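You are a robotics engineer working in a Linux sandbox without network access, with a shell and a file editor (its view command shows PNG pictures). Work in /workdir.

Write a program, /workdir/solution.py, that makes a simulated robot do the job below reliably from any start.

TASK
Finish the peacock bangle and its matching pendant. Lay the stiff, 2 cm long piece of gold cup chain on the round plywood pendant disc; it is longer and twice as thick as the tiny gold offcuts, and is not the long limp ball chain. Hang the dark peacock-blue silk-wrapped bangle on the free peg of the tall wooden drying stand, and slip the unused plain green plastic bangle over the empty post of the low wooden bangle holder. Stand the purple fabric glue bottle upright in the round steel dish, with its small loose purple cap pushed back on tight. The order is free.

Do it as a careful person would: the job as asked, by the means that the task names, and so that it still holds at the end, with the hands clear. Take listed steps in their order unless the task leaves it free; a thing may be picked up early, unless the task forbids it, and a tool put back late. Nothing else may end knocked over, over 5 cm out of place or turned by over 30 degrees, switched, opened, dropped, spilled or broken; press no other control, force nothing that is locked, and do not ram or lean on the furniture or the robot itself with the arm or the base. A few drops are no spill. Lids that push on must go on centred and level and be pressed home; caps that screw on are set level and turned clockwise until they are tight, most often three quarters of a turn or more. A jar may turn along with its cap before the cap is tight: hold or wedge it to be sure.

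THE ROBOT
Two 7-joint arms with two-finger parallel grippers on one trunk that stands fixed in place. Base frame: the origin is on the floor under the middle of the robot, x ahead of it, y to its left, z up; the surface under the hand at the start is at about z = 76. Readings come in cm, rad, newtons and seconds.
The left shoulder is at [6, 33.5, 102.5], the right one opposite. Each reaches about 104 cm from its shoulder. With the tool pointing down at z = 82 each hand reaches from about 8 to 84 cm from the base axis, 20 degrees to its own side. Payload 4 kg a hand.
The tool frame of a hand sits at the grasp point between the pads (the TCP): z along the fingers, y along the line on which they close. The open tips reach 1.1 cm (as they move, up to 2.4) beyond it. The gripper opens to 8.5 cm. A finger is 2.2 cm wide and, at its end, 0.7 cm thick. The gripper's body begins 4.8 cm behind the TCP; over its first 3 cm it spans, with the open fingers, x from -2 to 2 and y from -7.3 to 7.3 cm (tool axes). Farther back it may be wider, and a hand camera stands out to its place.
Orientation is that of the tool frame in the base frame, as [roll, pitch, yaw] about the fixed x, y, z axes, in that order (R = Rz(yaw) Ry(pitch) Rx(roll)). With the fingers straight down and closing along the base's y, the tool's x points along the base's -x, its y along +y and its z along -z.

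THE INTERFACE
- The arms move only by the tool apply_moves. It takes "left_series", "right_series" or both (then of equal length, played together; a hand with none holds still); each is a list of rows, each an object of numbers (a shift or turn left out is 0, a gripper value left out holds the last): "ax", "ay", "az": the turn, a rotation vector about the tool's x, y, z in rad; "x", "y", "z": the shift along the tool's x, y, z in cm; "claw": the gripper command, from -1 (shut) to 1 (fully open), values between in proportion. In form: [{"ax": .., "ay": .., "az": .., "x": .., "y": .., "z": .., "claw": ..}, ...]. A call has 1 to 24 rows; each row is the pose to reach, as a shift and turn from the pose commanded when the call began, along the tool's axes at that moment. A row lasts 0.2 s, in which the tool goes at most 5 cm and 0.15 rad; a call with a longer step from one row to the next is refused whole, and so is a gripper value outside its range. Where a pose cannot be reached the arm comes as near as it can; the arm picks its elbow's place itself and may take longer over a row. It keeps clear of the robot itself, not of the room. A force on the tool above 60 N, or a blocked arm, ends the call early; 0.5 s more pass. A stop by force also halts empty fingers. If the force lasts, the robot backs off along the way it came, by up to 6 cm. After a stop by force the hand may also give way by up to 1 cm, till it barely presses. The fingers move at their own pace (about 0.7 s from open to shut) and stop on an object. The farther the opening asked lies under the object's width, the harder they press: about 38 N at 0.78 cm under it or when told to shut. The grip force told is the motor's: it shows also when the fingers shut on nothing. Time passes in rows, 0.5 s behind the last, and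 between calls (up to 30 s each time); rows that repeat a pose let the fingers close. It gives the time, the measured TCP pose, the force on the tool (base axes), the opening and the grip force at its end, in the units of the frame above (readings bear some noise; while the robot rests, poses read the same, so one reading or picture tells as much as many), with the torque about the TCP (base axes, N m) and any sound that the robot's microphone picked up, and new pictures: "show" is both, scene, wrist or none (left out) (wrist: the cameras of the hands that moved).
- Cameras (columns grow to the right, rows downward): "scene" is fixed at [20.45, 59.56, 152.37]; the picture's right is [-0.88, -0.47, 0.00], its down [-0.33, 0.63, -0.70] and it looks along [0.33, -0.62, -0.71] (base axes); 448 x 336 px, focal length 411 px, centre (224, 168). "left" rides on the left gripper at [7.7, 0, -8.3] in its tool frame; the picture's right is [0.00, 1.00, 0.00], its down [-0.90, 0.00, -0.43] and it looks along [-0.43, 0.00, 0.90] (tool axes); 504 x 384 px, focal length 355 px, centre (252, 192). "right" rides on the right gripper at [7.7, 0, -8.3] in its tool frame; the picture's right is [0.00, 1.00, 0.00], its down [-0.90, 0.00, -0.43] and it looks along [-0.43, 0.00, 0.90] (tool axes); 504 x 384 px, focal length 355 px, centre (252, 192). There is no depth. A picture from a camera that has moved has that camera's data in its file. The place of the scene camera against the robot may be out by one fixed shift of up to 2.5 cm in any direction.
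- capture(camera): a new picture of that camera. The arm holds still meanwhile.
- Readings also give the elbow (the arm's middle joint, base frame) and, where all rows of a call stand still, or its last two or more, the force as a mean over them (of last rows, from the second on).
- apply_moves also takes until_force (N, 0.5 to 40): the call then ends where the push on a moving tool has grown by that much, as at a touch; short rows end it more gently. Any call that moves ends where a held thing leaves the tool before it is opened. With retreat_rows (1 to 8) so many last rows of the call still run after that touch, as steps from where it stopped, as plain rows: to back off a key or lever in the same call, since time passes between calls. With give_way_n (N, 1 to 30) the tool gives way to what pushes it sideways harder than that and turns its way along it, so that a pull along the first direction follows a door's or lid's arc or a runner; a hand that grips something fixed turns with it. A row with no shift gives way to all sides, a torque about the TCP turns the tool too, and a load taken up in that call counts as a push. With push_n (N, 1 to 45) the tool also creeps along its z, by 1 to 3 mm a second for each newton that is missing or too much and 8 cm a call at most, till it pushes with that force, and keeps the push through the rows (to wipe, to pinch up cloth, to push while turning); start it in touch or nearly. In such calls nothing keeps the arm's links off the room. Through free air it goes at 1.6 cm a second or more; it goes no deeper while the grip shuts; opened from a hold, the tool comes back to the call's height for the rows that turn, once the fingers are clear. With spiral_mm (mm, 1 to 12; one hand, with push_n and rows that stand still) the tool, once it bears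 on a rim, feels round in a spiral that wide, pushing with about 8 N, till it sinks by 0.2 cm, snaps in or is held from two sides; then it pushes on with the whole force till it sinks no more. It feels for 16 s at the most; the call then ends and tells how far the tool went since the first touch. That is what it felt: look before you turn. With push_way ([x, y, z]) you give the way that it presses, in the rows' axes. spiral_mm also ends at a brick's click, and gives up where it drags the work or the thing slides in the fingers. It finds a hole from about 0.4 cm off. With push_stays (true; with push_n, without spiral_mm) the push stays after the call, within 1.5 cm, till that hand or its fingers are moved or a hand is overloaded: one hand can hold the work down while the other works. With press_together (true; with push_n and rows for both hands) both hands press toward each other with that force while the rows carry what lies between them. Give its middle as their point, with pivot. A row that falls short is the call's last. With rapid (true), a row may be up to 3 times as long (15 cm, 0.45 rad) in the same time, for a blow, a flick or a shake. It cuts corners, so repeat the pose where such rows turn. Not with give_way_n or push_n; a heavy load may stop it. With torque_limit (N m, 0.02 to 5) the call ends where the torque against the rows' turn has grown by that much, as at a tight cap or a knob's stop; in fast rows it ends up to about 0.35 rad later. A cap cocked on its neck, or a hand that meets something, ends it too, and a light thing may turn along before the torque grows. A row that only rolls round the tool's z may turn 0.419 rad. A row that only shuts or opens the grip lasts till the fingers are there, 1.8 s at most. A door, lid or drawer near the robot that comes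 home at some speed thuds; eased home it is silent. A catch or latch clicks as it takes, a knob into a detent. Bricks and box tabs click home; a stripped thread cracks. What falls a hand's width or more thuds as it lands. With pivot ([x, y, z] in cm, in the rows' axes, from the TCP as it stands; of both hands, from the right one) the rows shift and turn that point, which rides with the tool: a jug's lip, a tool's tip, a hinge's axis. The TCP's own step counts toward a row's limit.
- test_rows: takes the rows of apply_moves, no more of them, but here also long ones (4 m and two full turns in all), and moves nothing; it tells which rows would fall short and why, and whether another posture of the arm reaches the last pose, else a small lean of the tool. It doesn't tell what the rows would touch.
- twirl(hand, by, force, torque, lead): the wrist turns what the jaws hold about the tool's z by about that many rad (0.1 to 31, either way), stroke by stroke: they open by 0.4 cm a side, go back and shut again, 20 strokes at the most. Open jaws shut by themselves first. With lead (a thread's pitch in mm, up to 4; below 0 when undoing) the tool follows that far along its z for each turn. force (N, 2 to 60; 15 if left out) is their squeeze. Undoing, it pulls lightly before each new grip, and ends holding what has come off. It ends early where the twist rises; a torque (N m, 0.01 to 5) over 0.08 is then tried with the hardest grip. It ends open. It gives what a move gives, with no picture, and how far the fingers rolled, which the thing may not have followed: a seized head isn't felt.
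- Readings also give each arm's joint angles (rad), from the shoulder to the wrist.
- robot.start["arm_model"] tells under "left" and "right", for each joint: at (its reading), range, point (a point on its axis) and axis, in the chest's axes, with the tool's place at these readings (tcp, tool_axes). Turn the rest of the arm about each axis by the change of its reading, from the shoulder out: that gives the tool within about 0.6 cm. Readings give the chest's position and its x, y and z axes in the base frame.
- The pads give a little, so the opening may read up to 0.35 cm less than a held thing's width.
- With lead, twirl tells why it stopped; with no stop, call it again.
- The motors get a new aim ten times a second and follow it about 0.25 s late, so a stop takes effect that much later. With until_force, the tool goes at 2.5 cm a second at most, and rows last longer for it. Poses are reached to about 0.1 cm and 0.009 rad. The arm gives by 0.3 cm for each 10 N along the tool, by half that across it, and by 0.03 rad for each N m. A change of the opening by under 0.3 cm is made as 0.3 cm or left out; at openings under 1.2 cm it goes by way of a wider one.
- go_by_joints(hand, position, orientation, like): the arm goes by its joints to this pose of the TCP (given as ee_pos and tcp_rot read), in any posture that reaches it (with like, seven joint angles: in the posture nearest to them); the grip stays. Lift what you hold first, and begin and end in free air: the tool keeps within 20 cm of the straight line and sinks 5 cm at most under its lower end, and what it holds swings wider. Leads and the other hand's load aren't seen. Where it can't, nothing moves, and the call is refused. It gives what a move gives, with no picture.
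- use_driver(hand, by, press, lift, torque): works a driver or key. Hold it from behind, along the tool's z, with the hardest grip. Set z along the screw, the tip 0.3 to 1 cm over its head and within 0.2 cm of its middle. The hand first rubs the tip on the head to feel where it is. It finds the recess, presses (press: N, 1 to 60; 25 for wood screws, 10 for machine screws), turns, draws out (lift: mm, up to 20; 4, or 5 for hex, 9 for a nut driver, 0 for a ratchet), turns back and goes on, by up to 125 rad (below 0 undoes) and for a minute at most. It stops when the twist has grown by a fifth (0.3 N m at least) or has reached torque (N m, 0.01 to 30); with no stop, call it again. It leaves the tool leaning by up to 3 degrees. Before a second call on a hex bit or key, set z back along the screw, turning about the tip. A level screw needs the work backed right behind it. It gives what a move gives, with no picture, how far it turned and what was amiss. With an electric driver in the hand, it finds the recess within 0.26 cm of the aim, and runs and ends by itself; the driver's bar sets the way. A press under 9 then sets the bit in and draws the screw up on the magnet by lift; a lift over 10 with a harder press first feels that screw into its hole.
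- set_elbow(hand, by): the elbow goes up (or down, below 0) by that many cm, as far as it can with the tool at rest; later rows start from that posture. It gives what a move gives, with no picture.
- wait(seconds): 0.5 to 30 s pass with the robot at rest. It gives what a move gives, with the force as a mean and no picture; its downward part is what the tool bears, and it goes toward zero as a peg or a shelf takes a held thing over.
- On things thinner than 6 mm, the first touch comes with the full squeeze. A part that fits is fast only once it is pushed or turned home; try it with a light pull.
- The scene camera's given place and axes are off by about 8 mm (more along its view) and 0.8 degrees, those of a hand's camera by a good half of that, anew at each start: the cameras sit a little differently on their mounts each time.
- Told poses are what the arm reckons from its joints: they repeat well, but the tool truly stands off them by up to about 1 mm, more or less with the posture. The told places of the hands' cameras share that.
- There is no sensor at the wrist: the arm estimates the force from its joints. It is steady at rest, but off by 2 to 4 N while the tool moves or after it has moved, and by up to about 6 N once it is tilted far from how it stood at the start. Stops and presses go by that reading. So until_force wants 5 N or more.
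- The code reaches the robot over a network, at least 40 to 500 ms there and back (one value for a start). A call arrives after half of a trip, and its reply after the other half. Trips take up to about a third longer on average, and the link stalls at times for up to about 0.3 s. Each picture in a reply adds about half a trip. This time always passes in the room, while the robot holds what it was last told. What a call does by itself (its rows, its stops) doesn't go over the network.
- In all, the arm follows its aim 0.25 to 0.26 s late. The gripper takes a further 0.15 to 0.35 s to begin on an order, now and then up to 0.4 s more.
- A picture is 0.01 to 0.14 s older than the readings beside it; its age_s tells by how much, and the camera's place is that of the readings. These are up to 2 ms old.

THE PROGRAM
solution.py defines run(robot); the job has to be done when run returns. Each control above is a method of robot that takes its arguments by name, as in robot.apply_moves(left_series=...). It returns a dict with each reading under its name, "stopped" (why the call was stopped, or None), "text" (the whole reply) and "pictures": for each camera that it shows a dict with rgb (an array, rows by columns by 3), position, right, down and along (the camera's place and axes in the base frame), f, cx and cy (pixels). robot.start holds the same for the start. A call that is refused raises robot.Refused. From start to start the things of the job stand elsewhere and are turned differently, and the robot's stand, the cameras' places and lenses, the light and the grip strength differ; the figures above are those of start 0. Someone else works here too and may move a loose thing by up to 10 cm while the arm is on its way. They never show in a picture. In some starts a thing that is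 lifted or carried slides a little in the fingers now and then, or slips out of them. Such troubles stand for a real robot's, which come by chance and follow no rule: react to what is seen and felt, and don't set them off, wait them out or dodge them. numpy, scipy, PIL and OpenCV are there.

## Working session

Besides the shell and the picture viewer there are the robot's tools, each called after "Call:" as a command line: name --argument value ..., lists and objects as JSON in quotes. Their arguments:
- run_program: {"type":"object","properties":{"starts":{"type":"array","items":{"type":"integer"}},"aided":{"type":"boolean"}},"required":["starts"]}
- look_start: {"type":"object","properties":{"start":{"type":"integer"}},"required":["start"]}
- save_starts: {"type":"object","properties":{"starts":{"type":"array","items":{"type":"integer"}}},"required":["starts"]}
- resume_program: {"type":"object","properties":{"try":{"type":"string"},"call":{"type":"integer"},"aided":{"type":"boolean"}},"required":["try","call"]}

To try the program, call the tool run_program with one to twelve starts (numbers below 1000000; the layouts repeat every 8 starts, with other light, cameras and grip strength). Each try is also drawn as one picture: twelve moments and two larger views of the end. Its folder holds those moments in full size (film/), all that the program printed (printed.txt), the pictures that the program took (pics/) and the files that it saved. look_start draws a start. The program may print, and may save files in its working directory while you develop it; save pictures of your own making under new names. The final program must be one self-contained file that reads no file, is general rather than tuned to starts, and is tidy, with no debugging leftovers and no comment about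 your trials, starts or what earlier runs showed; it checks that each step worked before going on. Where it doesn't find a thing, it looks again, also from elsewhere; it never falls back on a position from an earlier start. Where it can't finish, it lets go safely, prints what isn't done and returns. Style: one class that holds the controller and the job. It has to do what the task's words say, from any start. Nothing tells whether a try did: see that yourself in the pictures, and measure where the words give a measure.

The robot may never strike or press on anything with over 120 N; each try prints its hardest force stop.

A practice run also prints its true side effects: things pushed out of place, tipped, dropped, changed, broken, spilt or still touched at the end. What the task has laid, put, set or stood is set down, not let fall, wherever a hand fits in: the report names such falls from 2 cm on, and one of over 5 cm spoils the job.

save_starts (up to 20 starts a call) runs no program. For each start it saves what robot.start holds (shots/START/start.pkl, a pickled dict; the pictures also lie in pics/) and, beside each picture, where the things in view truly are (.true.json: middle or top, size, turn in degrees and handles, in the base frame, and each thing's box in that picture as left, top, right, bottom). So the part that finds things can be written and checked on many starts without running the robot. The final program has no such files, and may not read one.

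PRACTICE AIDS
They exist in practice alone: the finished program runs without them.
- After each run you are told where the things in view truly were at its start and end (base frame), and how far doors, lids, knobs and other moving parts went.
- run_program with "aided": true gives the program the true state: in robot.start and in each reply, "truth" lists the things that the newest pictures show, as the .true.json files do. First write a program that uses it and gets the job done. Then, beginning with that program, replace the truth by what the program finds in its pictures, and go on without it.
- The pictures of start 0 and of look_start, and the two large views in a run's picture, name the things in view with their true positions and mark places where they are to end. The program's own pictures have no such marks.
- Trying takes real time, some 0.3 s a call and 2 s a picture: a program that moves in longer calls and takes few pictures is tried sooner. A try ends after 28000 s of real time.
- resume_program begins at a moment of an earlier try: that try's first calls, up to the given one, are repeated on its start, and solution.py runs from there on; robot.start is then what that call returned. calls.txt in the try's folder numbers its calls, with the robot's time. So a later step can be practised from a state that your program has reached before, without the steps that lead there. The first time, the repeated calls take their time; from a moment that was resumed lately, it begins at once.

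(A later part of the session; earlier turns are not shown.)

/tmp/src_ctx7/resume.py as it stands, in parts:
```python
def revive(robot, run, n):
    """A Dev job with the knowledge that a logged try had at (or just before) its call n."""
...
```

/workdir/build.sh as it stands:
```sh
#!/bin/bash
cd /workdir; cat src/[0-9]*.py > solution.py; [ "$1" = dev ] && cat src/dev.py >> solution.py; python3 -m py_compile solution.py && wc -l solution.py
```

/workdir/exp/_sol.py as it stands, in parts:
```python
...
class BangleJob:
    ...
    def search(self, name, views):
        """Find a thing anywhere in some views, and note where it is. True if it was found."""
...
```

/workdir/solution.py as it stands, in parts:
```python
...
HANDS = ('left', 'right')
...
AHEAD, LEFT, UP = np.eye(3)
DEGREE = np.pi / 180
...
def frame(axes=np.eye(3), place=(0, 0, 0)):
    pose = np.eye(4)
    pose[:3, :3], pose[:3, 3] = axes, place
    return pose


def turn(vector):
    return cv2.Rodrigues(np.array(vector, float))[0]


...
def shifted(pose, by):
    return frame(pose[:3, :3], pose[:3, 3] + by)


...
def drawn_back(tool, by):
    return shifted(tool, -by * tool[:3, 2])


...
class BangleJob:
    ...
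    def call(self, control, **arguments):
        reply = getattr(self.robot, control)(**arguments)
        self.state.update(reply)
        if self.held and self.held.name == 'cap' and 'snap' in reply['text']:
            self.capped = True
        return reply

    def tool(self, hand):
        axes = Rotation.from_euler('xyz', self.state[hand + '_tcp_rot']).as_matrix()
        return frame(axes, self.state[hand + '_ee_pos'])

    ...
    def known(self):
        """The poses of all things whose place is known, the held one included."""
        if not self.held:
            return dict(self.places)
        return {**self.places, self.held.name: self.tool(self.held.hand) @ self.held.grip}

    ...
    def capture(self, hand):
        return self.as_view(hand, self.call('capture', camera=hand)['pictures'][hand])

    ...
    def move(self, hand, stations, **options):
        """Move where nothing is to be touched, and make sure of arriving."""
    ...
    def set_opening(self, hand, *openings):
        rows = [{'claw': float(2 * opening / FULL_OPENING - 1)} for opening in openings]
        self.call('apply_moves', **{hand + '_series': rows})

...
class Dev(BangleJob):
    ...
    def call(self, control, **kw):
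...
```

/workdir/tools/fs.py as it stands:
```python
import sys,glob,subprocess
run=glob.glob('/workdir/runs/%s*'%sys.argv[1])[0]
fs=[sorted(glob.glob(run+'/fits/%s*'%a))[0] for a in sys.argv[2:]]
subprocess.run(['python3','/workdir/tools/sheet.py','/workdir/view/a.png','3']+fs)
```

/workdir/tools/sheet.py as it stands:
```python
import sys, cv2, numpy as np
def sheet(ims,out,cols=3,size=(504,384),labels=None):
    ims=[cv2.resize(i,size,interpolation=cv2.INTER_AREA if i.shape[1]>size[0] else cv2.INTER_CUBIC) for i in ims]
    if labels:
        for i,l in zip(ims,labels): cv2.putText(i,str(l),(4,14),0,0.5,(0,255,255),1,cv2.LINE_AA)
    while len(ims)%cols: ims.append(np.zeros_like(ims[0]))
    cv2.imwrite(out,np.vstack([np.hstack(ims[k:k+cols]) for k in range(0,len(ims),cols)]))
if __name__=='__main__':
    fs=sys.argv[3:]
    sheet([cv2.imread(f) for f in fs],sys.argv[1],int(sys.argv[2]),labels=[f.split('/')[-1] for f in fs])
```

Call:
run_program --starts '[43,40]'

```text
start 43: the program ran to its end; ended at 496 s after 263 calls; force stops 0; side effects: none; picture: runs/038_start43/film.png
truly, at the start (base frame, cm): gold cup chain middle [36.8, 11.5, 76.2], turned 170.0 degrees; plywood pendant disc middle [47.7, 13.9, 76.1], turned 152.0 degrees; peacock silk bangle middle [75.1, 14.2, 76.6], turned -90.0 degrees; drying peg top [50.0, -30.5, 92.7], turned -90.0 degrees; plastic bangle middle [73.5, -5.4, 76.6], turned -90.0 degrees; front bangle post top [47.4, 31.0, 77.4], turned -90.0 degrees; fabric glue bottle middle [68.2, 0.3, 77.9], turned 94.0 degrees; steel dish middle [91.4, -18.2, 77.6], turned 161.0 degrees; plastic bangle middle [56.5, 31.1, 82.9], turned -18.0 degrees; beaded silk bangle middle [48.2, -19.5, 89.7], turned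 -90.0 degrees; plastic bangle middle [56.7, 30.8, 81.7], turned -36.0 degrees; beaded silk bangle middle [50.6, -19.5, 89.7], turned -90.0 degrees; plastic bangle middle [56.6, 31.0, 80.5], turned -54.0 degrees; beaded silk bangle middle [53.0, -19.5, 89.7], turned -90.0 degrees; plastic bangle middle [56.4, 30.8, 79.3], turned -72.0 degrees; bangle holder middle [52.0, 31.0, 80.6], turned -90.0 degrees
truly, at the end (base frame, cm): gold cup chain middle [47.7, 13.9, 76.5], turned 165.0 degrees; plywood pendant disc middle [47.7, 13.9, 76.1], turned 152.0 degrees; peacock silk bangle middle [51.7, -30.6, 89.8], turned 47.0 degrees; drying peg top [50.0, -30.5, 92.7], turned -90.0 degrees; plastic bangle middle [47.2, 31.0, 78.0], turned -15.0 degrees; front bangle post top [47.4, 31.0, 77.4], turned -90.0 degrees; fabric glue bottle middle [91.5, -18.3, 84.0], turned -90.0 degrees; steel dish middle [91.4, -18.3, 77.6], turned 161.0 degrees; glue gun switch middle [73.0, -62.1, 79.1], slid to 0.0 (shut 0.0, open 0.8); silk strand middle [63.7, 45.1, 76.1]; plastic bangle middle [56.4, 31.0, 82.9], turned -18.0 degrees; plastic bangle middle [56.6, 30.8, 81.7], turned -36.0 degrees; glue gun trigger middle [75.0, -58.8, 77.6], turned to -0.0 degrees (shut 0.0, open 22.0); hot glue gun middle [73.9, -57.6, 77.6], turned -90.0 degrees; silicone mat middle [74.0, -59.0, 76.2], turned -90.0 degrees; plastic bangle middle [56.5, 31.0, 80.5], turned -54.0 degrees
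truly, parts that move: tweezer leg turns from 0 (shut) to 5 (open) degrees: -0 at the start, -0 to -0 on the way, -0 at the end; red stone drawer slides from 0 (shut) to 105 (open) mm: 0 at the start, 0 to 0 on the way, 0 at the end; glue gun trigger turns from 0 (shut) to 22 (open) degrees: -0 at the start, -0 to -0 on the way, -0 at the end; glue gun switch slides from 0 (shut) to 8 (open) mm: 0 at the start, 0 to 0 on the way, 0 at the end
The job is done.

start 40: the program ran to its end; ended at 706 s after 357 calls; force stops 0; side effects: none; picture: runs/038_start40/film.png
truly, at the start (base frame, cm): gold cup chain middle [38.6, -6.3, 76.2], turned -48.0 degrees; plywood pendant disc middle [38.7, 14.1, 76.1], turned 116.0 degrees; peacock silk bangle middle [75.1, 9.2, 76.6], turned -90.0 degrees; drying peg top [50.0, -35.5, 92.7], turned -90.0 degrees; plastic bangle middle [73.5, -10.4, 76.6], turned -90.0 degrees; front bangle post top [47.4, 26.0, 77.4], turned -90.0 degrees; fabric glue bottle middle [68.2, -4.7, 77.9], turned 94.0 degrees; steel dish middle [91.0, -20.3, 77.6], turned 58.0 degrees; beaded silk bangle middle [48.2, -24.5, 89.7], turned -90.0 degrees; beaded silk bangle middle [50.6, -24.5, 89.7], turned -90.0 degrees; beaded silk bangle middle [53.0, -24.5, 89.7], turned -90.0 degrees; drying stand middle [51.0, -30.0, 84.7], turned -90.0 degrees; plastic bangle middle [56.5, 26.1, 82.9], turned -18.0 degrees; plastic bangle middle [56.7, 25.8, 81.7], turned -36.0 degrees; plastic bangle middle [56.6, 26.0, 80.5], turned -54.0 degrees; plastic bangle middle [56.4, 25.8, 79.3], turned -72.0 degrees
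truly, at the end (base frame, cm): gold cup chain middle [38.6, 14.0, 76.5], turned -30.0 degrees; plywood pendant disc middle [38.6, 14.0, 76.1], turned 115.0 degrees; peacock silk bangle middle [51.7, -35.6, 89.8], turned 136.0 degrees; drying peg top [50.0, -35.5, 92.7], turned -90.0 degrees; plastic bangle middle [47.0, 25.9, 78.0], turned -18.0 degrees; front bangle post top [47.3, 26.0, 77.4], turned -90.0 degrees; fabric glue bottle middle [91.0, -20.3, 84.0], turned -136.0 degrees; steel dish middle [91.0, -20.4, 77.6], turned 58.0 degrees; beaded silk bangle middle [50.6, -24.5, 89.7], turned -90.0 degrees; beaded silk bangle middle [48.2, -24.5, 89.7], turned -90.0 degrees; beaded silk bangle middle [53.0, -24.5, 89.7], turned -90.0 degrees; glue gun trigger middle [75.0, -63.8, 77.6], turned to -0.0 degrees (shut 0.0, open 22.0); kitchen scale middle [73.5, 67.5, 76.9], turned -90.0 degrees; silk strand middle [63.7, 40.1, 76.1]; silicone mat middle [74.0, -64.0, 76.2], turned -90.0 degrees; hot glue gun middle [73.9, -62.6, 77.6], turned -90.0 degrees
truly, parts that move: tweezer leg turns from 0 (shut) to 5 (open) degrees: -0 at the start, -0 to -0 on the way, -0 at the end; glue gun trigger turns from 0 (shut) to 22 (open) degrees: -0 at the start, -0 to -0 on the way, -0 at the end; red stone drawer slides from 0 (shut) to 105 (open) mm: 0 at the start, 0 to 0 on the way, 0 at the end
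peacock bangle: the left hand has no free way
peacock bangle: the left hand has no free way
peacock bangle: the left hand has no free way
peacock bangle: the left hand has no free way
peacock bangle: the left hand has no free way
peacock bangle: the left hand has no free way
cup chain: it slipped out of the fingers
cup chain: it is not where it was
The job is done.
```

```bash
cd /workdir && grep -n "pick peacock" -A150 runs/038_start40/log.txt | cut -d- -f2- | cut -c1-175 | sed -n 1,120p; echo; grep -n "put peacock" -A32 runs/038_start43/log.txt | cut -d- -f2- | cut -c1-175
```

```text
171:182   339 == pick peacock
184   346   . r 21  [ 46.68 -18.84 111.99] hd39 t27 w8.33 g0.1 F [0 2 0] q [ 1.2 -0.1  1.   1.8  3.  -1.  -3. ] e144  
185   350   . r 16  [ 49.96 -59.99 112.17] hd-31 t20 w8.33 g0.2 F [-1  2  2] q [ 0.3  0.5  1.4  1.4  2.5 -1.3 -2.6] e140  
186   352 set_elbow r 0  [ 49.94 -59.95 112.14] hd-31 t20 w8.33 g0.1 F [-2  2  2] q [-0.1  0.3  0.7  1.4  2.9 -1.2 -2.9] e143  
187   365 go_by_joints r 0  [ 49.93 -59.98 112.  ] hd-30 t20 w8.33 g0.1 F [-1  2  2] q [-0.5  0.2  0.   1.4 -0.   1.1  0. ] e144  
188   367   . l 1  [ 50.06  59.97 111.96] hd30 t20 w2.18 g0.1 F [0 1 2] q [ 0.2  0.3  1.1  1.4 -0.4  1.2  0.4] e142  
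190   372   . l 21  [ 68.52   9.3  111.83] hd-30 t35 w2.18 g0.1 F [1 1 0] q [ 0.7  0.5  0.7  1.2 -0.6  1.   0.6] e139  
191   374   . l 10  [68.39  9.25 86.19] hd-31 t35 w2.18 g0.1 F [0 1 0] q [ 0.5  0.7  0.3  1.7 -1.1  0.3  1.2] e134  
192   374 FIT peacock  [75.05  9.18 76.62] ax [0. 0. 1.] d [ 0.01 -0.    0.  ] 0deg m0.88 v0.95 c0.05
193   376   . l 4  [70.43  8.13 82.88] hd-29 t35 w2.18 g0.1 F [ 1  2 -1] q [ 0.5  0.8  0.2  1.6 -1.1  0.3  1.2] e131  
194   379   . l 12 {'until_force': 10} [72.86  6.6  78.75] hd-30 t35 w2.18 g0.1 F [0 0 0] q [ 0.4  0.9  0.2  1.5 -1.2  0.3  1.2] e128  
195   379 FIT peacock  [75.03  9.19 76.62] ax [0. 0. 1.] d [-0.02  0.01  0.  ] 0deg m0.80 v0.55 c0.02
196   380   . l 3  [72.86  6.6  78.76] hd-30 t35 w2.18 g0.0 F [0 0 0] q [ 0.4  0.9  0.2  1.5 -1.2  0.3  1.2] e128  
197   382   . l 1  [72.83  6.67 78.78] hd-30 t35 w0.48 g18.4 F [0 0 0] q [ 0.4  0.9  0.2  1.5 -1.2  0.3  1.2] e128  
197   382 == lift 
198   383   . l 5  [72.84  6.68 81.85] hd-30 t35 w0.41 g17.5 F [ 1  1 -1] q [ 0.5  0.9  0.3  1.5 -1.1  0.3  1.1] e129  
198   383 == put peacock
200   404   . l 21  [55.38 -8.75 81.77] hd-40 t55 w0.41 g18.0 F [1 3 0] q [ 0.2  1.1 -0.8  2.  -0.4 -0.9  1.4] e123  
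201   409   . l 21  [ 39.3  -26.7   83.81] hd-45 t78 w0.41 g17.4 F [ 1  2 -2] q [ 0.9  1.2 -0.6  1.9 -0.4 -1.5  1.8] e117  
202   411   . l 7  [ 39.99 -34.56  83.83] hd-46 t83 w0.41 g17.4 F [ 1  3 -2] q [ 1.   1.3 -0.5  1.7 -0.4 -1.4  2. ] e114  
203   413 set_elbow l 0  [ 39.98 -34.56  83.8 ] hd-46 t83 w0.41 g17.5 F [ 2  3 -1] q [ 1.2  1.2 -0.2  1.7 -0.5 -1.3  1.7] e118  
204   414   . l 4  [ 40.01 -34.49  89.8 ] hd-45 t83 w0.41 g16.6 F [ 0  3 -1] q [ 1.2  1.1 -0.2  1.7 -0.5 -1.2  1.7] e123  
205   415   . r 1  [ 49.93 -59.99 112.  ] hd-30 t20 w8.33 g0.1 F [-1  3  2] q [-0.5  0.2  0.   1.4 -0.   1.1  0. ] e144  
207   421   . r 23  [ 46.78 -29.47 112.09] hd-120 t35f w8.33 g0.0 F [-2  1  3] q [ 0.2  0.6 -0.3  1.1  0.5  2.   0.7] e138  
208   422   . r 5  [ 46.82 -29.56 101.82] hd-120 t35f w8.33 g0.1 F [-1  2  3] q [ 0.2  0.6 -0.3  1.3  0.5  1.8  0.5] e137  
210   422 FIT peacock slid [ 41.95 -35.47  91.66] ax [-0.97  0.17  0.17] d [ 0.28  0.   -0.31] 0deg m0.73 v0.41 c0.49
210   422 FIT peacock turned [ 41.89 -35.53  91.68] ax [-0.98  0.08  0.17] d [ 0.36  0.   -0.32] 6deg m0.74 v0.43 c0.48
210   422 FIT stand  [ 51.07 -29.96  84.77] ax [ 1. -0.  0.] d [0.23 0.08 0.  ] 0deg m0.75 v0.12 c0.05
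211   424   . l 3  [ 40.57 -34.56  89.72] hd-46 t83 w0.41 g16.9 F [ 1  2 -1] q [ 1.2  1.1 -0.2  1.7 -0.5 -1.2  1.7] e123  
211   424 == bring_in peacock
212   428   . l 15 {'until_force': 8} [ 46.86 -34.43  89.76] hd-46 t83 w0.41 g17.0 F [ 0  2 -1] q [ 1.1  1.1 -0.1  1.7 -0.4 -1.1  1.7] e122  
213   430   . l 6 {'until_force': 5} [ 46.85 -34.43  89.09] hd-46 t83 w0.41 g17.4 F [1 3 0] q [ 1.1  1.1 -0.1  1.7 -0.4 -1.1  1.7] e122  
215   430 FIT stand  [ 51.07 -29.96  84.77] ax [ 1. -0.  0.] d [0. 0. 0.] 0deg m0.00 v0.00 c0.00
215   430 FIT peacock slid [ 48.78 -35.43  90.98] ax [-0.97  0.18  0.17] d [ 0.03 -0.    0.01] 0deg m0.74 v0.31 c0.28
215   430 FIT peacock turned [ 48.77 -35.4   90.96] ax [-0.97  0.18  0.17] d [ 0.01  0.01 -0.02] 0deg m0.75 v0.30 c0.27
215   430 == release 
216   432   . l 1  [ 46.86 -34.43  89.12] hd-46 t83 w2.21 g0.0 F [1 3 0] q [ 1.1  1.1 -0.1  1.7 -0.4 -1.1  1.7] e122  
217   434   . l 8  [ 46.86 -34.47  86.8 ] hd-46 t83 w2.21 g0.0 F [2 3 0] q [ 1.1  1.2 -0.1  1.6 -0.4 -1.2  1.7] e120  
218   436   . l 7  [ 40.54 -28.07  87.97] hd-46 t83 w2.21 g0.0 F [2 2 0] q [ 1.1  1.1 -0.2  1.9 -0.4 -1.4  1.6] e122  
221   437 FIT peacock  [ 49.72 -36.1   89.82] ax [-1.    0.09 -0.  ] d [ 0.94 -0.67  0.  ] 5deg m0.38 v0.74 c0.48
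221   437 == look_round 
221   437 SETBACK peacock bangle the left hand has no free way
222   440 == look_round 
222   440 SETBACK peacock bangle the left hand has no free way
223   443 == look_round 
223   443 SETBACK peacock bangle the left hand has no free way
224   445 == look_round 
224   445 SETBACK peacock bangle the left hand has no free way
225   448 == look_round 
225   448 SETBACK peacock bangle the left hand has no free way
226   450 == look_round 
226   450 SETBACK peacock bangle the left hand has no free way
227   453 PLAN chain ('left', np.float64(0.2))
227   453 == pick chain
229   460   . r 21  [ 49.69 -56.91 112.07] hd-42 t18 w8.33 g0.1 F [-1  3  2] q [-0.4  0.2  0.1  1.4  0.1  1.2  0.1] e144  
230   461   . r 4  [ 49.97 -60.   111.95] hd-30 t20 w8.33 g0.0 F [-1  3  2] q [-0.5  0.2  0.1  1.4 -0.   1.1  0.1] e144  
231   462   . l 1  [ 40.55 -28.08  87.95] hd-46 t83 w1.60 g0.2 F [ 1  2 -1] q [ 1.1  1.1 -0.2  1.9 -0.4 -1.4  1.6] e122  
233   468   . l 21  [ 38.91 -10.64  87.93] hd-46 t17 w1.60 g0.0 F [0 0 0] q [ 0.5  0.6 -0.6  1.7 -2.5 -0.7  2.8] e136  
234   470   . l 7  [38.56 -6.38 87.96] hd41 t0 w1.60 g0.1 F [ 0 -1  0] q [ 0.5  0.8 -0.7  1.5 -2.6 -1.1  2.7] e133  
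235   470 FIT chain  [38.57 -6.38 76.19] ax [-0.66  0.75  0.  ] d [ 0.02 -0.04  0.  ] 0deg m0.88 v1.00 c0.00
236   472   . l 4  [38.55 -6.37 83.89] hd-168 t0 w1.60 g0.2 F [-1  0  0] q [ 0.5  0.8 -0.7  1.6 -2.5 -1.   2.6] e131  
237   475   . l 13 {'until_force': 10} [38.58 -6.34 78.86] hd41 t0 w1.60 g0.1 F [1 0 2] q [ 0.5  0.9 -0.7  1.6 -2.5 -0.9  2.6] e129  
238   475 FIT chain  [38.59 -6.35 76.19] ax [-0.68  0.74  0.  ] d [0.02 0.02 0.  ] 0deg m0.81 v1.00 c0.01
239   476   . l 3  [38.62 -6.35 78.9 ] hd116 t0 w1.60 g0.0 F [0 1 0] q [ 0.5  0.9 -0.7  1.6 -2.5 -0.9  2.6] e129  
240   478   . l 8 {'until_force': 5} [38.62 -6.39 78.41] hd116 t0 w1.60 g0.1 F [0 1 0] q [ 0.5  0.9 -0.7  1.6 -2.5 -0.9  2.6] e129 STOP stopped in row 6 (left hand): the force
241   479   . l 1  [38.62 -6.39 78.42] hd116 t0 w0.37 g16.8 F [0 1 0] q [ 0.5  0.9 -0.7  1.6 -2.5 -0.9  2.6] e129  
241   479 == lift 
242   480   . l 5  [38.62 -6.42 81.44] hd43 t0 w0.00 g17.2 F [ 0 -1 -1] q [ 0.5  0.9 -0.7  1.6 -2.5 -1.   2.6] e130 STOP stopped in row 5 (left hand): the held thing left the 
242   480 SETBACK cup chain it slipped out of the fingers
243   482 == look_round 
245   487   . l 21  [ 44.52  28.29 111.96] hd29 t11 w0.00 g16.8 F [-1  0 -1] q [-0.9  0.4 -1.5  1.5 -2.6 -1.5  2.6] e142  
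246   490   . l 13  [ 50.14  60.03 112.05] hd30 t20 w0.00 g17.1 F [0 0 0] q [-1.4  0.6 -1.4  1.4 -2.4 -1.3  2.6] e138  
247   493 set_elbow l 0  [ 50.2   59.97 112.11] hd30 t20 w0.00 g17.4 F [0 2 0] q [-0.9  0.3 -0.5  1.4 -3.  -1.2  3. ] e143  
248   506 go_by_joints l 0  [ 49.98  60.05 112.06] hd30 t20 w0.00 g17.3 F [0 0 0] q [-0.5  0.2  0.   1.4 -0.   1.1  0.1] e143  
249   507   . r 1  [ 49.95 -60.   111.98] hd-30 t20 w8.33 g0.1 F [-2  2  4] q [-0.5  0.2  0.1  1.4 -0.   1.1  0.1] e144  
251   512   . r 21  [ 26.6   -5.62 111.93] hd-16 t39 w8.33 g0.0 F [-1  4  4] q [-0.5 -0.6 -1.3  1.8  0.   1.2 -1.1] e137  
252   513   . r 3  [ 25.53  -2.89 111.99] hd-15 t40 w8.33 g0.0 F [-1  4  3] q [-0.6 -0.6 -1.4  1.7  0.   1.2 -1.1] e136  
253   516 set_elbow r 0  [ 25.54  -2.91 111.99] hd-15 t40 w8.33 g0.0 F [-1  4  4] q [-1.  -0.2 -2.4  1.7  0.6  1.4 -1.8] e144  
254   518   . r 5  [ 25.44  -2.85 104.47] hd-15 t40 w8.33 g0.1 F [-1  3  4] q [-1.1 -0.2 -2.4  1.9  0.6  1.2 -1.9] e143  
257   523   . r 21  [ 35.49 -16.06 104.43] hd72 t30 w8.33 g0.2 F [ 1  2 -1] q [-1.   0.9 -2.1  2.1  0.7  1.1 -0.1] e130  
258   525   . r 8  [ 38.67 -19.94 104.48] hd90 t40 w8.33 g0.0 F [ 2  1 -3] q [-1.   1.2 -2.1  1.9  0.8  1.3  0.4] e117  
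259   530 set_elbow r 0  [ 38.64 -19.91 104.5 ] hd90 t40 w8.33 g0.1 F [ 2  0 -3] q [-0.9  0.2 -0.8  1.9 -0.6  1.2  1.9] e144  
262   534   . r 16  [ 42.31  -2.6  107.44] hd116 t0 w8.33 g0.0 F [-2  1  2] q [ 0.3  0.5 -0.6  1.3  0.3  1.5 -0.1] e140  
263   534 FIT stand  [ 50.92 -30.13  84.77] ax [ 1. -0.  0.] d [-0.15 -0.16  0.  ] 0deg m0.99 v0.33 c0.00
263   534 FIT holder  [52.1  25.72 80.57] ax [1. 0. 0.] d [ 0.11 -0.06  0.  ] 0deg m0.78 v0.11 c0.07
263   534 FIT dish  [ 90.94 -20.11  78.07] ax [0. 0. 1.] d [0. 0. 0.] 0deg m0.00 v0.00 c0.00
263   534 FIT disc  [38.65 14.02 76.17] ax [0. 0. 1.] d [0.03 0.02 0.  ] 0deg m0.91 v0.82 c0.05
263   534 FIT chain  [38.49 -6.42 76.19] ax [-0.68  0.74  0.  ] d [0. 0. 0.] 0deg m0.84 v1.00 c0.00
263   534 PLAN chain ('left', np.float64(0.2))
263   534 == pick chain
265   543   . r 21  [ 49.5  -57.25 112.18] hd-30 t19 w8.33 g0.1 F [-1  2  4] q [-0.6  0.2 -0.1  1.4  0.   1.2  0. ] e144  
266   545   . r 3  [ 49.94 -59.92 112.03] hd-30 t20 w8.33 g0.1 F [0 3 3] q [-0.6  0.2 -0.1  1.4  0.   1.1  0. ] e143  
267   546   . l 1  [ 50.    60.03 111.98] hd30 t20 w1.60 g0.1 F [-1 -1  1] q [-0.5  0.2  0.   1.4 -0.   1.1  0.1] e143  
269   551   . l 21  [ 39.98   2.19 112.06] hd30 t2 w1.60 g0.0 F [0 1 1] q [ 0.4  0.4 -0.6  1.2  0.3  1.6 -0.3] e141  
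270   553   . l 5  [ 38.51  -6.42 112.01] hd144 t0 w1.60 g0.0 F [-1  0  0] q [ 0.6  0.6 -0.6  1.   0.3  1.7 -0.3] e138  
271   555   . l 9  [38.57 -6.37 87.87] hd-86 t0 w1.60 g0.0 F [0 0 1] q [ 0.6  0.7 -0.5  1.5  0.4  1.  -0.4] e135  
272   555 FIT chain  [38.52 -6.45 76.19] ax [-0.68  0.73  0.  ] d [ 0.03 -0.03  0.  ] 0deg m0.90 v1.00 c0.00
273   557   . l 4  [38.49 -6.42 83.81] hd-137 t0 w1.60 g0.1 F [-1  0  1] q [ 0.6  0.8 -0.5  1.6  0.4  0.9 -0.4] e133  
274   560   . l 12 {'until_force': 10} [38.58 -6.52 78.9 ] hd-137 t0 w1.60 g0.1 F [-2  0  2] q [ 0.6  0.8 -0.5  1.6  0.5  0.8 -0.5] e131  
275   560 FIT chain  [39.16 -5.83 76.19] ax [-0.68  0.73  0.  ] d [0.64 0.62 0.  ] 0deg m0.00 v0.00 c0.00
275   560 SETBACK cup chain it is not where it was
277   564   . l 8  [38.44 -6.38 87.84] hd11 t0 w1.60 g0.0 F [-1  0 -1] q [ 0.6  0.7 -0.5  1.5  0.4  1.  -0.4] e135  
277   564 == look_round 
279   569   . l 21  [ 45.63  34.03 111.97] hd29 t12 w1.60 g0.0 F [ 0 -1  0] q [-0.1  0.1 -0.2  1.6  0.1  1.3 -0.1] e145  
280   572   . l 11  [ 49.92  60.02 112.09] hd31 t20 w1.60 g0.2 F [1 0 1] q [-0.6  0.2 -0.   1.4 -0.   1.1  0. ] e143  
281   572   . r 1  [ 49.98 -59.95 112.05] hd-30 t20 w8.33 g0.1 F [-1  3  1] q [-0.6  0.2 -0.1  1.4  0.   1.1  0. ] e143  
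283   578   . r 21  [ 26.73  -5.52 112.08] hd-16 t39 w8.33 g0.1 F [-1  3  3] q [-0.6 -0.7 -1.2  1.8 -0.1  1.2 -1. ] e134  
284   579   . r 3  [ 25.39  -2.97 112.07] hd-15 t40 w8.33 g0.1 F [-2  4  2] q [-0.6 -0.6 -1.4  1.7 -0.   1.2 -1.1] e136  
285   582 set_elbow r 0  [ 25.42  -3.   112.06] hd-15 t40 w8.33 g0.0 F [0 5 4] q [-0.9 -0.2 -2.3  1.7  0.6  1.4 -1.8] e144  
286   584   . r 5  [ 25.49  -2.91 104.39] hd-15 t40 w8.33 g0.1 F [-2  3  3] q [-1.  -0.3 -2.3  1.9  0.6  1.2 -1.9] e143  
289   589   . r 21  [ 35.5  -16.06 104.48] hd73 t30 w8.33 g0.1 F [ 0  3 -1] q [-1.   0.9 -2.1  2.1  0.8  1.1 -0.2] e128  
290   591   . r 8  [ 38.48 -20.11 104.44] hd90 t40 w8.33 g0.0 F [-1  2 -4] q [-0.9  1.3 -2.2  1.9  0.8  1.3  0.3] e115  
291   596 set_elbow r 0  [ 38.47 -20.03 104.45] hd90 t40 w8.33 g0.0 F [ 1 -1 -3] q [-0.9  0.2 -0.8  1.9 -0.6  1.2  1.9] e144  
294   600   . r 16  [ 42.26  -2.74 107.35] hd-93 t0 w8.33 g0.0 F [0 0 0] q [ 0.3  0.5 -0.6  1.3  0.3  1.5 -0.1] e140  
295   600 FIT stand  [ 50.9  -30.05  84.77] ax [1. 0. 0.] d [-0.17 -0.09  0.  ] 0deg m0.98 v0.33 c0.00
295   600 FIT holder  [52.1  25.78 80.57] ax [1.   0.01 0.  ] d [ 0.11 -0.    0.  ] 0deg m0.77 v0.10 c0.07
295   600 FIT dish  [ 90.94 -20.11  78.07] ax [0. 0. 1.] d [0. 0. 0.] 0deg m0.00 v0.00 c0.00
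295   600 FIT disc  [38.64 14.03 76.17] ax [0. 0. 1.] d [-0.01  0.01  0.  ] 0deg m0.86 v0.80 c0.05
295   600 FIT chain  [44.28 -3.65 76.19] ax [-0.71  0.7   0.  ] d [0. 0. 0.] 0deg m0.78 v1.00 c0.00
295   600 PLAN chain ('left', np.float64(0.2))

189:199   366 == put peacock
201   395   . l 21  [53.45 -4.57 81.95] hd-22 t45 w0.48 g27.7 F [1 1 0] q [ 1.4  0.9  0.8  2.   0.5 -0.4 -0.8] e128  
202   402   . l 22  [ 39.81 -29.48  83.52] hd-46 t83 w0.48 g27.6 F [4 0 2] q [ 1.8  1.3  0.7  1.9 -0.6 -1.   0.9] e112  
203   404 set_elbow l 0  [ 39.87 -29.5   83.61] hd-46 t83 w0.48 g27.0 F [2 1 2] q [ 1.4  1.2  0.2  1.9 -0.5 -1.2  1.3] e118  
204   405   . l 4  [ 39.86 -29.46  89.68] hd-45 t83 w0.48 g27.8 F [2 0 1] q [ 1.4  1.   0.2  1.9 -0.5 -1.2  1.4] e124  
205   406   . r 1  [ 49.93 -59.99 111.87] hd-30 t20 w8.32 g0.0 F [ 1 -1 -1] q [-0.3  0.2  0.4  1.4 -0.1  1.1  0.1] e143  
207   411   . r 20  [ 46.26 -27.63 111.95] hd-136 t20f w8.32 g0.1 F [ 1 -4 -3] q [ 0.2  0.4 -0.   1.1  0.2  1.9  0.6] e141  
208   412   . r 5  [ 46.22 -27.61 103.19] hd-134 t20f w8.32 g0.1 F [ 1 -3 -1] q [0.3 0.5 0.  1.4 0.2 1.6 0.5] e140  
210   412 FIT peacock slid [ 41.8  -30.55  91.56] ax [-0.97  0.17  0.16] d [ 0.35 -0.   -0.34] 0deg m0.70 v0.42 c0.50
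210   412 FIT peacock turned [ 41.74 -30.51  91.56] ax [-0.98  0.14  0.16] d [ 0.36  0.   -0.41] 2deg m0.70 v0.42 c0.50
210   412 FIT stand  [ 51.15 -25.07  84.66] ax [ 1.   -0.01  0.  ] d [ 0.32 -0.01  0.  ] 0deg m0.86 v0.12 c0.02
211   414   . l 3  [ 40.61 -29.45  89.63] hd-46 t83 w0.48 g27.1 F [2 1 1] q [ 1.4  1.   0.2  1.9 -0.5 -1.2  1.4] e124  
211   414 == bring_in peacock
212   418   . l 15 {'until_force': 8} [ 46.86 -29.5   89.63] hd-46 t83 w0.48 g28.0 F [ 1 -1  2] q [ 1.3  1.1  0.3  1.8 -0.4 -1.1  1.3] e123  
213   419   . l 6 {'until_force': 5} [ 46.85 -29.49  89.05] hd-46 t83 w0.48 g27.6 F [3 1 3] q [ 1.3  1.1  0.3  1.8 -0.4 -1.1  1.3] e122  
215   419 FIT stand  [ 50.97 -24.99  84.66] ax [ 1. -0.  0.] d [-0.18  0.09  0.  ] 0deg m0.87 v0.12 c0.03
215   419 FIT peacock slid [ 48.74 -30.46  90.93] ax [-0.97  0.18  0.17] d [-0.01  0.02 -0.11] 0deg m0.73 v0.40 c0.28
215   419 FIT peacock turned [ 48.71 -30.42  90.93] ax [-0.96  0.21  0.17] d [-0.02  0.02 -0.16] 2deg m0.75 v0.39 c0.28
215   419 == release 
216   421   . l 1  [ 46.85 -29.49  89.06] hd-46 t83 w2.21 g0.1 F [3 1 3] q [ 1.3  1.1  0.3  1.8 -0.4 -1.1  1.3] e122  
217   423   . l 8  [ 46.84 -29.51  86.78] hd-46 t83 w2.21 g0.3 F [2 0 2] q [ 1.3  1.1  0.3  1.8 -0.4 -1.2  1.3] e120  
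218   425   . l 7  [ 40.66 -23.11  87.76] hd-46 t83 w2.21 g0.1 F [ 2 -1  4] q [ 1.4  1.1  0.2  2.1 -0.4 -1.4  1.2] e122  
221   427 FIT peacock  [ 51.69 -30.54  89.71] ax [-0.8  0.6 -0. ] d [ 2.95 -0.08  0.  ] 37deg m0.81 v0.73 c0.46
221   427 PLAN chain ('left', np.float64(0.2))
221   427 == pick chain
223   434   . r 22  [ 49.85 -60.09 111.86] hd-29 t20 w8.32 g0.0 F [ 1 -1 -1] q [-0.3  0.2  0.4  1.4 -0.1  1.2  0.1] e143  
224   435   . l 1  [ 40.64 -23.13  87.75] hd-46 t83 w1.60 g0.1 F [ 2 -1  3] q [ 1.4  1.1  0.2  2.1 -0.4 -1.4  1.2] e122  
226   440   . l 21  [38.09 -0.78 87.81] hd-46 t30 w1.60 g0.1 F [0 0 2] q [ 0.8  0.4  0.   2.2 -0.4  0.   0.5] e142  
227   443   . l 13  [36.81 11.55 87.73] hd61 t0 w1.60 g0.0 F [1 1 0] q [ 1.1  0.4  0.6  2.  -0.3  0.8 -0.1] e141  
228   443 FIT chain  [36.65 11.54 76.09] ax [-0.99  0.16  0.  ] d [-0.1   0.02  0.  ] 0deg m0.90 v1.00 c0.05
229   445   . l 4  [36.63 11.59 83.72] hd163 t0 w1.60 g0.0 F [1 1 0] q [ 1.   0.5  0.5  2.1 -0.4  0.7 -0. ] e139  
230   448   . l 12 {'until_force': 10} [36.68 11.5  78.72] hd-68 t0 w1.60 g0.1 F [1 0 0] q [ 0.9  0.6  0.5  2.1 -0.5  0.5  0.1] e137  
231   448 FIT chain  [36.63 11.52 76.09] ax [-0.99  0.16  0.  ] d [-0.01 -0.02  0.  ] 0deg m0.78 v1.00 c0.20
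```

```bash
cd /workdir && python3 tools/fs.py 038_start43 209_peacock 210_peacock 214_peacock 215_peacock 220_peacock 221_peacock; cat src/resume.py; ls exp/x*.py; tail -20 exp/$(ls -t exp | grep '^x' | head -1)
```

```text
def revive(robot, run, n):
    """A Dev job with the knowledge that a logged try had at (or just before) its call n."""
    np.set_printoptions(precision=2, suppress=True, linewidth=200)
    import glob
    d = pickle.load(open(glob.glob('/workdir/runs/%s*/dev.pkl' % run)[0], 'rb'))
    now = dict(robot.start)

    class R:
        start = d['start']
        def __getattr__(s, k): return getattr(robot, k)
    j = Dev(R()); j.clutter, j.table, j.mounts, j.gains = d['world']
    p = [p for p in d['pics'] if p['n'] <= n][-1]
    j.state.update(p['state']); j.state.update(now); j.places = dict(p['places']); j.held = p['held']; j.calibrated = True; j.table_edge = d.get('edge', 35); j.n = n
    return j


def finish(j):
    pickle.dump(dict(pics=j.pics, start=j.robot.start, world=(j.clutter, j.table, j.mounts, j.gains), edge=j.table_edge), open('dev.pkl', 'wb'))
exp/x1.py
exp/x10.py
exp/x11.py
exp/x2.py
exp/x3.py
exp/x4.py
exp/x5.py
exp/x6.py
exp/x7.py
exp/x8.py
exp/x9.py

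def run(robot):
    np.set_printoptions(precision=2, suppress=True, linewidth=200)
    j = revive(robot, '030_start39', 188)
    h='left'
    def show(t): print(t, j.tool(h)[:3,3].round(1), np.round(j.state[h+'_joint angles'],2), 't%.0f'%j.state['time_s'])
    def gbj(T, like=None):
        like = j.posture(h,T).joints if like is None else like
        try:
            r=j.call('go_by_joints', hand=h, position=T[:3,3].tolist(), orientation=Rotation.from_matrix(T[:3,:3]).as_euler('xyz').tolist(), like=[float(a) for a in like]); show('ok'); return True
        except robot.Refused as e: print('refused', e); return False
    show('start'); print(np.round(j.posture(h,j.tool(h)).joints,2))
    if not gbj(j.tool(h)):
        T=frame(leaning(-15*DEGREE,43*DEGREE),[63.45,16.03,112]); print(np.round(j.posture(h,T).joints,2))
        gbj(T)
```

View /workdir/view/a.png

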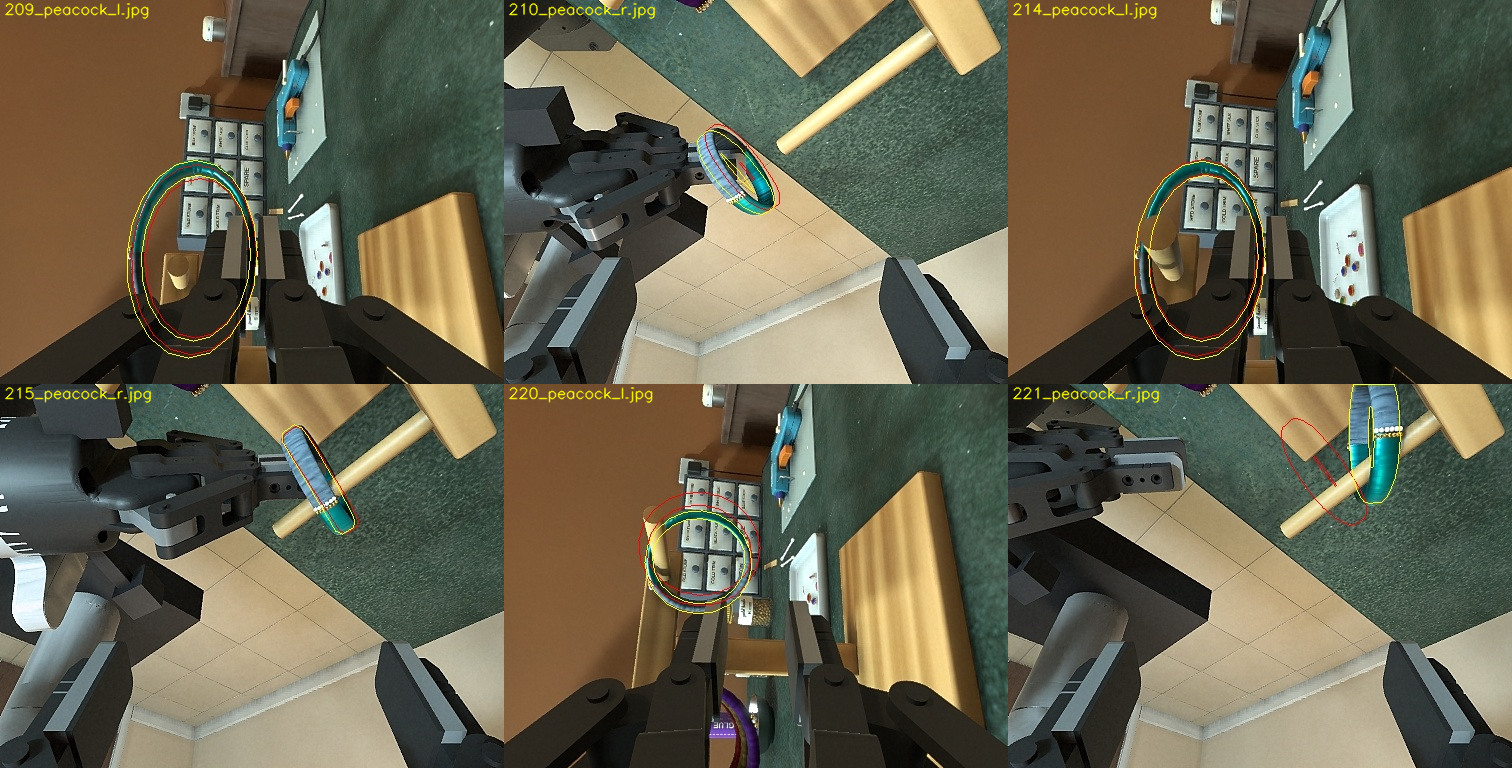

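```bash
cd /workdir && cat > exp/x12.py <<'E'


def run(robot):
    j = revive(robot, '038_start43', 215); h = 'left'
    LEAN, YAW, DZ, OPEN, DROP, DY = VARIANT
    c = j.known()['peacock'][:3, 3]; T = j.tool(h)
    R = turn(UP * YAW * DEGREE) @ turn(LEFT * (LEAN - 10) * DEGREE)
    j.move(h, [frame(R, c - R @ c + DZ * UP + DY * LEFT) @ T], stride=1)
    def look(t):
        vs = [j.capture(a) for a in HANDS]
        cv2.imwrite('s_%s.png' % t, np.hstack([v.rgb[..., ::-1] for v in vs]))
    look('0')
    j.held = None
    j.set_opening(h, OPEN); look('1')
    j.move(h, [shifted(j.tool(h), -DROP * UP)], stride=0.4); look('2')
    j.move(h, [drawn_back(j.tool(h), 9)], stride=2); j.call('wait', seconds=2); look('3')
E
cat > tools/xv.sh <<'E'
#!/bin/bash
cd /workdir; ./build.sh dev >/dev/null; echo "VARIANT = $2" >> solution.py; cat src/resume.py exp/$1.py >> solution.py
E
chmod +x tools/xv.sh; tools/xv.sh x12 "(0, 0, 0, 2.2, 2.3, 0)"; sed -n 213,217p runs/038_start43/calls.txt | cut -c1-100
```

```text
213 419.4 s apply_moves
214 419.5 s capture
215 419.6 s capture
216 421.0 s apply_moves
217 423.2 s apply_moves
```

Call:
resume_program --try "038_start43" --call 215

```text
start 43: the program ran to its end; ended at 430 s after 13 calls; force stops 0; side effects: drying stand was pushed out of place; done gold was pushed out of place; done red was pushed out of place; done purple was pushed out of place; bangle peacock is still touched; picture: runs/039_start43/film.png
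truly, at the start (base frame, cm): gold cup chain middle [36.8, 11.5, 76.2], turned 170.0 degrees; plywood pendant disc middle [47.7, 13.9, 76.1], turned 152.0 degrees; peacock silk bangle middle [75.1, 14.2, 76.6], turned -90.0 degrees; drying peg top [50.0, -30.5, 92.7], turned -90.0 degrees; plastic bangle middle [73.5, -5.4, 76.6], turned -90.0 degrees; front bangle post top [47.4, 31.0, 77.4], turned -90.0 degrees; fabric glue bottle middle [68.2, 0.3, 77.9], turned 94.0 degrees; steel dish middle [91.4, -18.2, 77.6], turned 161.0 degrees; plastic bangle middle [56.5, 31.1, 82.9], turned -18.0 degrees; beaded silk bangle middle [48.2, -19.5, 89.7], turned -90.0 degrees; plastic bangle middle [56.7, 30.8, 81.7], turned -36.0 degrees; beaded silk bangle middle [50.6, -19.5, 89.7], turned -90.0 degrees; plastic bangle middle [56.6, 31.0, 80.5], turned -54.0 degrees; beaded silk bangle middle [53.0, -19.5, 89.7], turned -90.0 degrees; plastic bangle middle [56.4, 30.8, 79.3], turned -72.0 degrees; bangle holder middle [52.0, 31.0, 80.6], turned -90.0 degrees
truly, at the end (base frame, cm): plywood pendant disc middle [47.7, 13.9, 76.1], turned 152.0 degrees; peacock silk bangle middle [40.8, -23.6, 89.8], turned 94.0 degrees; drying peg top [44.4, -24.3, 92.7], turned -108.0 degrees; plastic bangle middle [47.2, 31.0, 78.0], turned -15.0 degrees; front bangle post top [47.4, 31.0, 77.4], turned -90.0 degrees; fabric glue bottle middle [91.5, -18.3, 84.0], turned -90.0 degrees; steel dish middle [91.4, -18.3, 77.6], turned 161.0 degrees; drying stand middle [47.1, -19.4, 84.7], turned -108.0 degrees; beaded silk bangle middle [46.2, -13.3, 89.7], turned -108.0 degrees; beaded silk bangle middle [48.5, -14.0, 89.7], turned -109.0 degrees; beaded silk bangle middle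 [50.7, -14.8, 89.7], turned -108.0 degrees; tweezer leg middle [67.3, -20.0, 76.4], turned to -0.0 degrees (shut 0.0, open 5.0); round stone middle [67.1, -28.0, 76.5], turned 35.0 degrees; tweezers middle [68.5, -19.4, 76.4], turned -2.0 degrees; round stone middle [67.7, -29.3, 76.5], turned -14.0 degrees; round stone middle [68.2, -30.9, 76.5], turned 57.0 degrees
truly, parts that move: tweezer leg turns from 0 (shut) to 5 (open) degrees: -0 at the start, -0 to -0 on the way, -0 at the end
```

```bash
cd /workdir && python3 tools/sheet.py view/a.png 2 runs/039_start43/s_*.png
```

```text
(no output)
```

View /workdir/view/a.png

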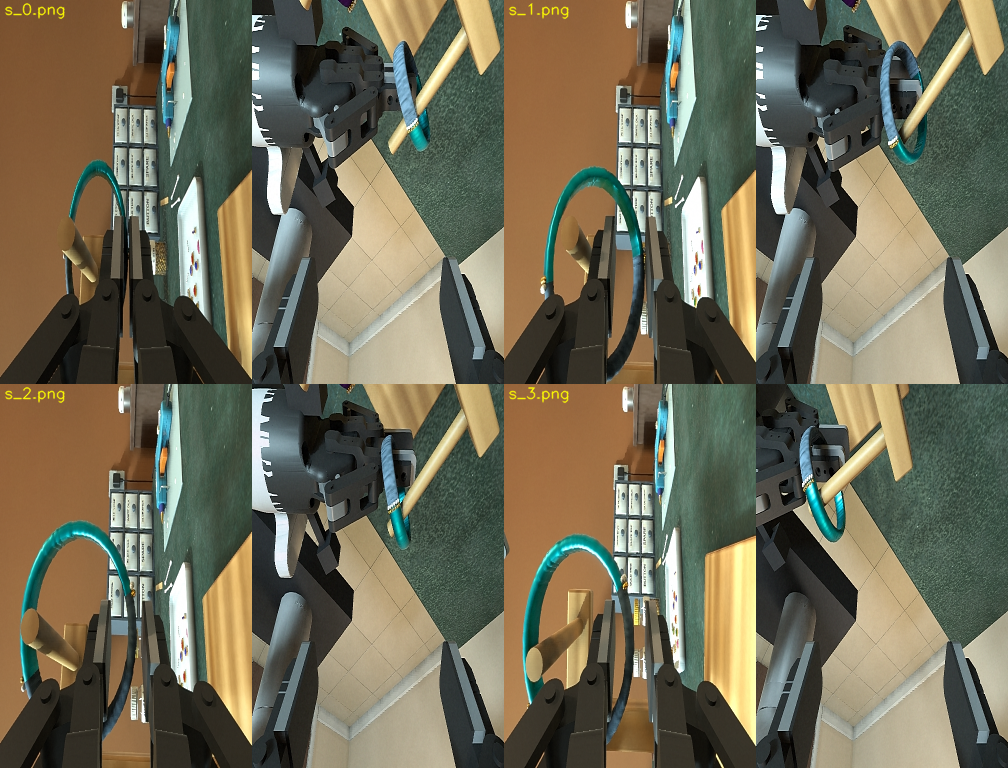

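```bash
cd /workdir && cat > tools/slides.py <<'E'
import re,glob,sys,numpy as np
for f in sorted(sum((glob.glob('runs/%s*/log.txt'%p) for p in sys.argv[1:]),[])):
    last={}; hand=None; out=[]
    for l in open(f):
        m=re.search(r'^\s*(\d+)\s+(\d+)\s+\S+ ([lr]) \d+ .*?\[([^\]]*)\] hd\S+ t(\d+f?).*? w([\d.]+) g([\d.]+)',l)
        if m and float(m.group(7))>3: tilt=m.group(5)
        m=re.search(r'^\s*(\d+).*FIT (\w+) slid .* d \[([^\]]*)\] .*m([-\d.]+)',l)
        if m:
            d=np.array(m.group(3).split(),float)
            if np.linalg.norm(d)>0.45 and float(m.group(4))>0.55: out.append('%s@%s t%s dx%.1f dz%.1f'%(m.group(2)[:3],m.group(1),tilt,d[0],d[2]))
    if out: print(f[5:16],' | '.join(out))
E
python3 tools/slides.py 021 030 036 037 038
```

```text
021_start24 gre@177 t47 dx0.1 dz-0.5 | pea@203 t27 dx-0.3 dz0.4
021_start26 bot@91 t57 dx0.3 dz-0.4
021_start30 pea@199 t42f dx0.6 dz0.5
036_start42 pea@353 t47f dx0.5 dz0.6
036_start45 pea@233 t40f dx0.3 dz1.0
038_start43 pea@210 t83 dx0.3 dz-0.3
```

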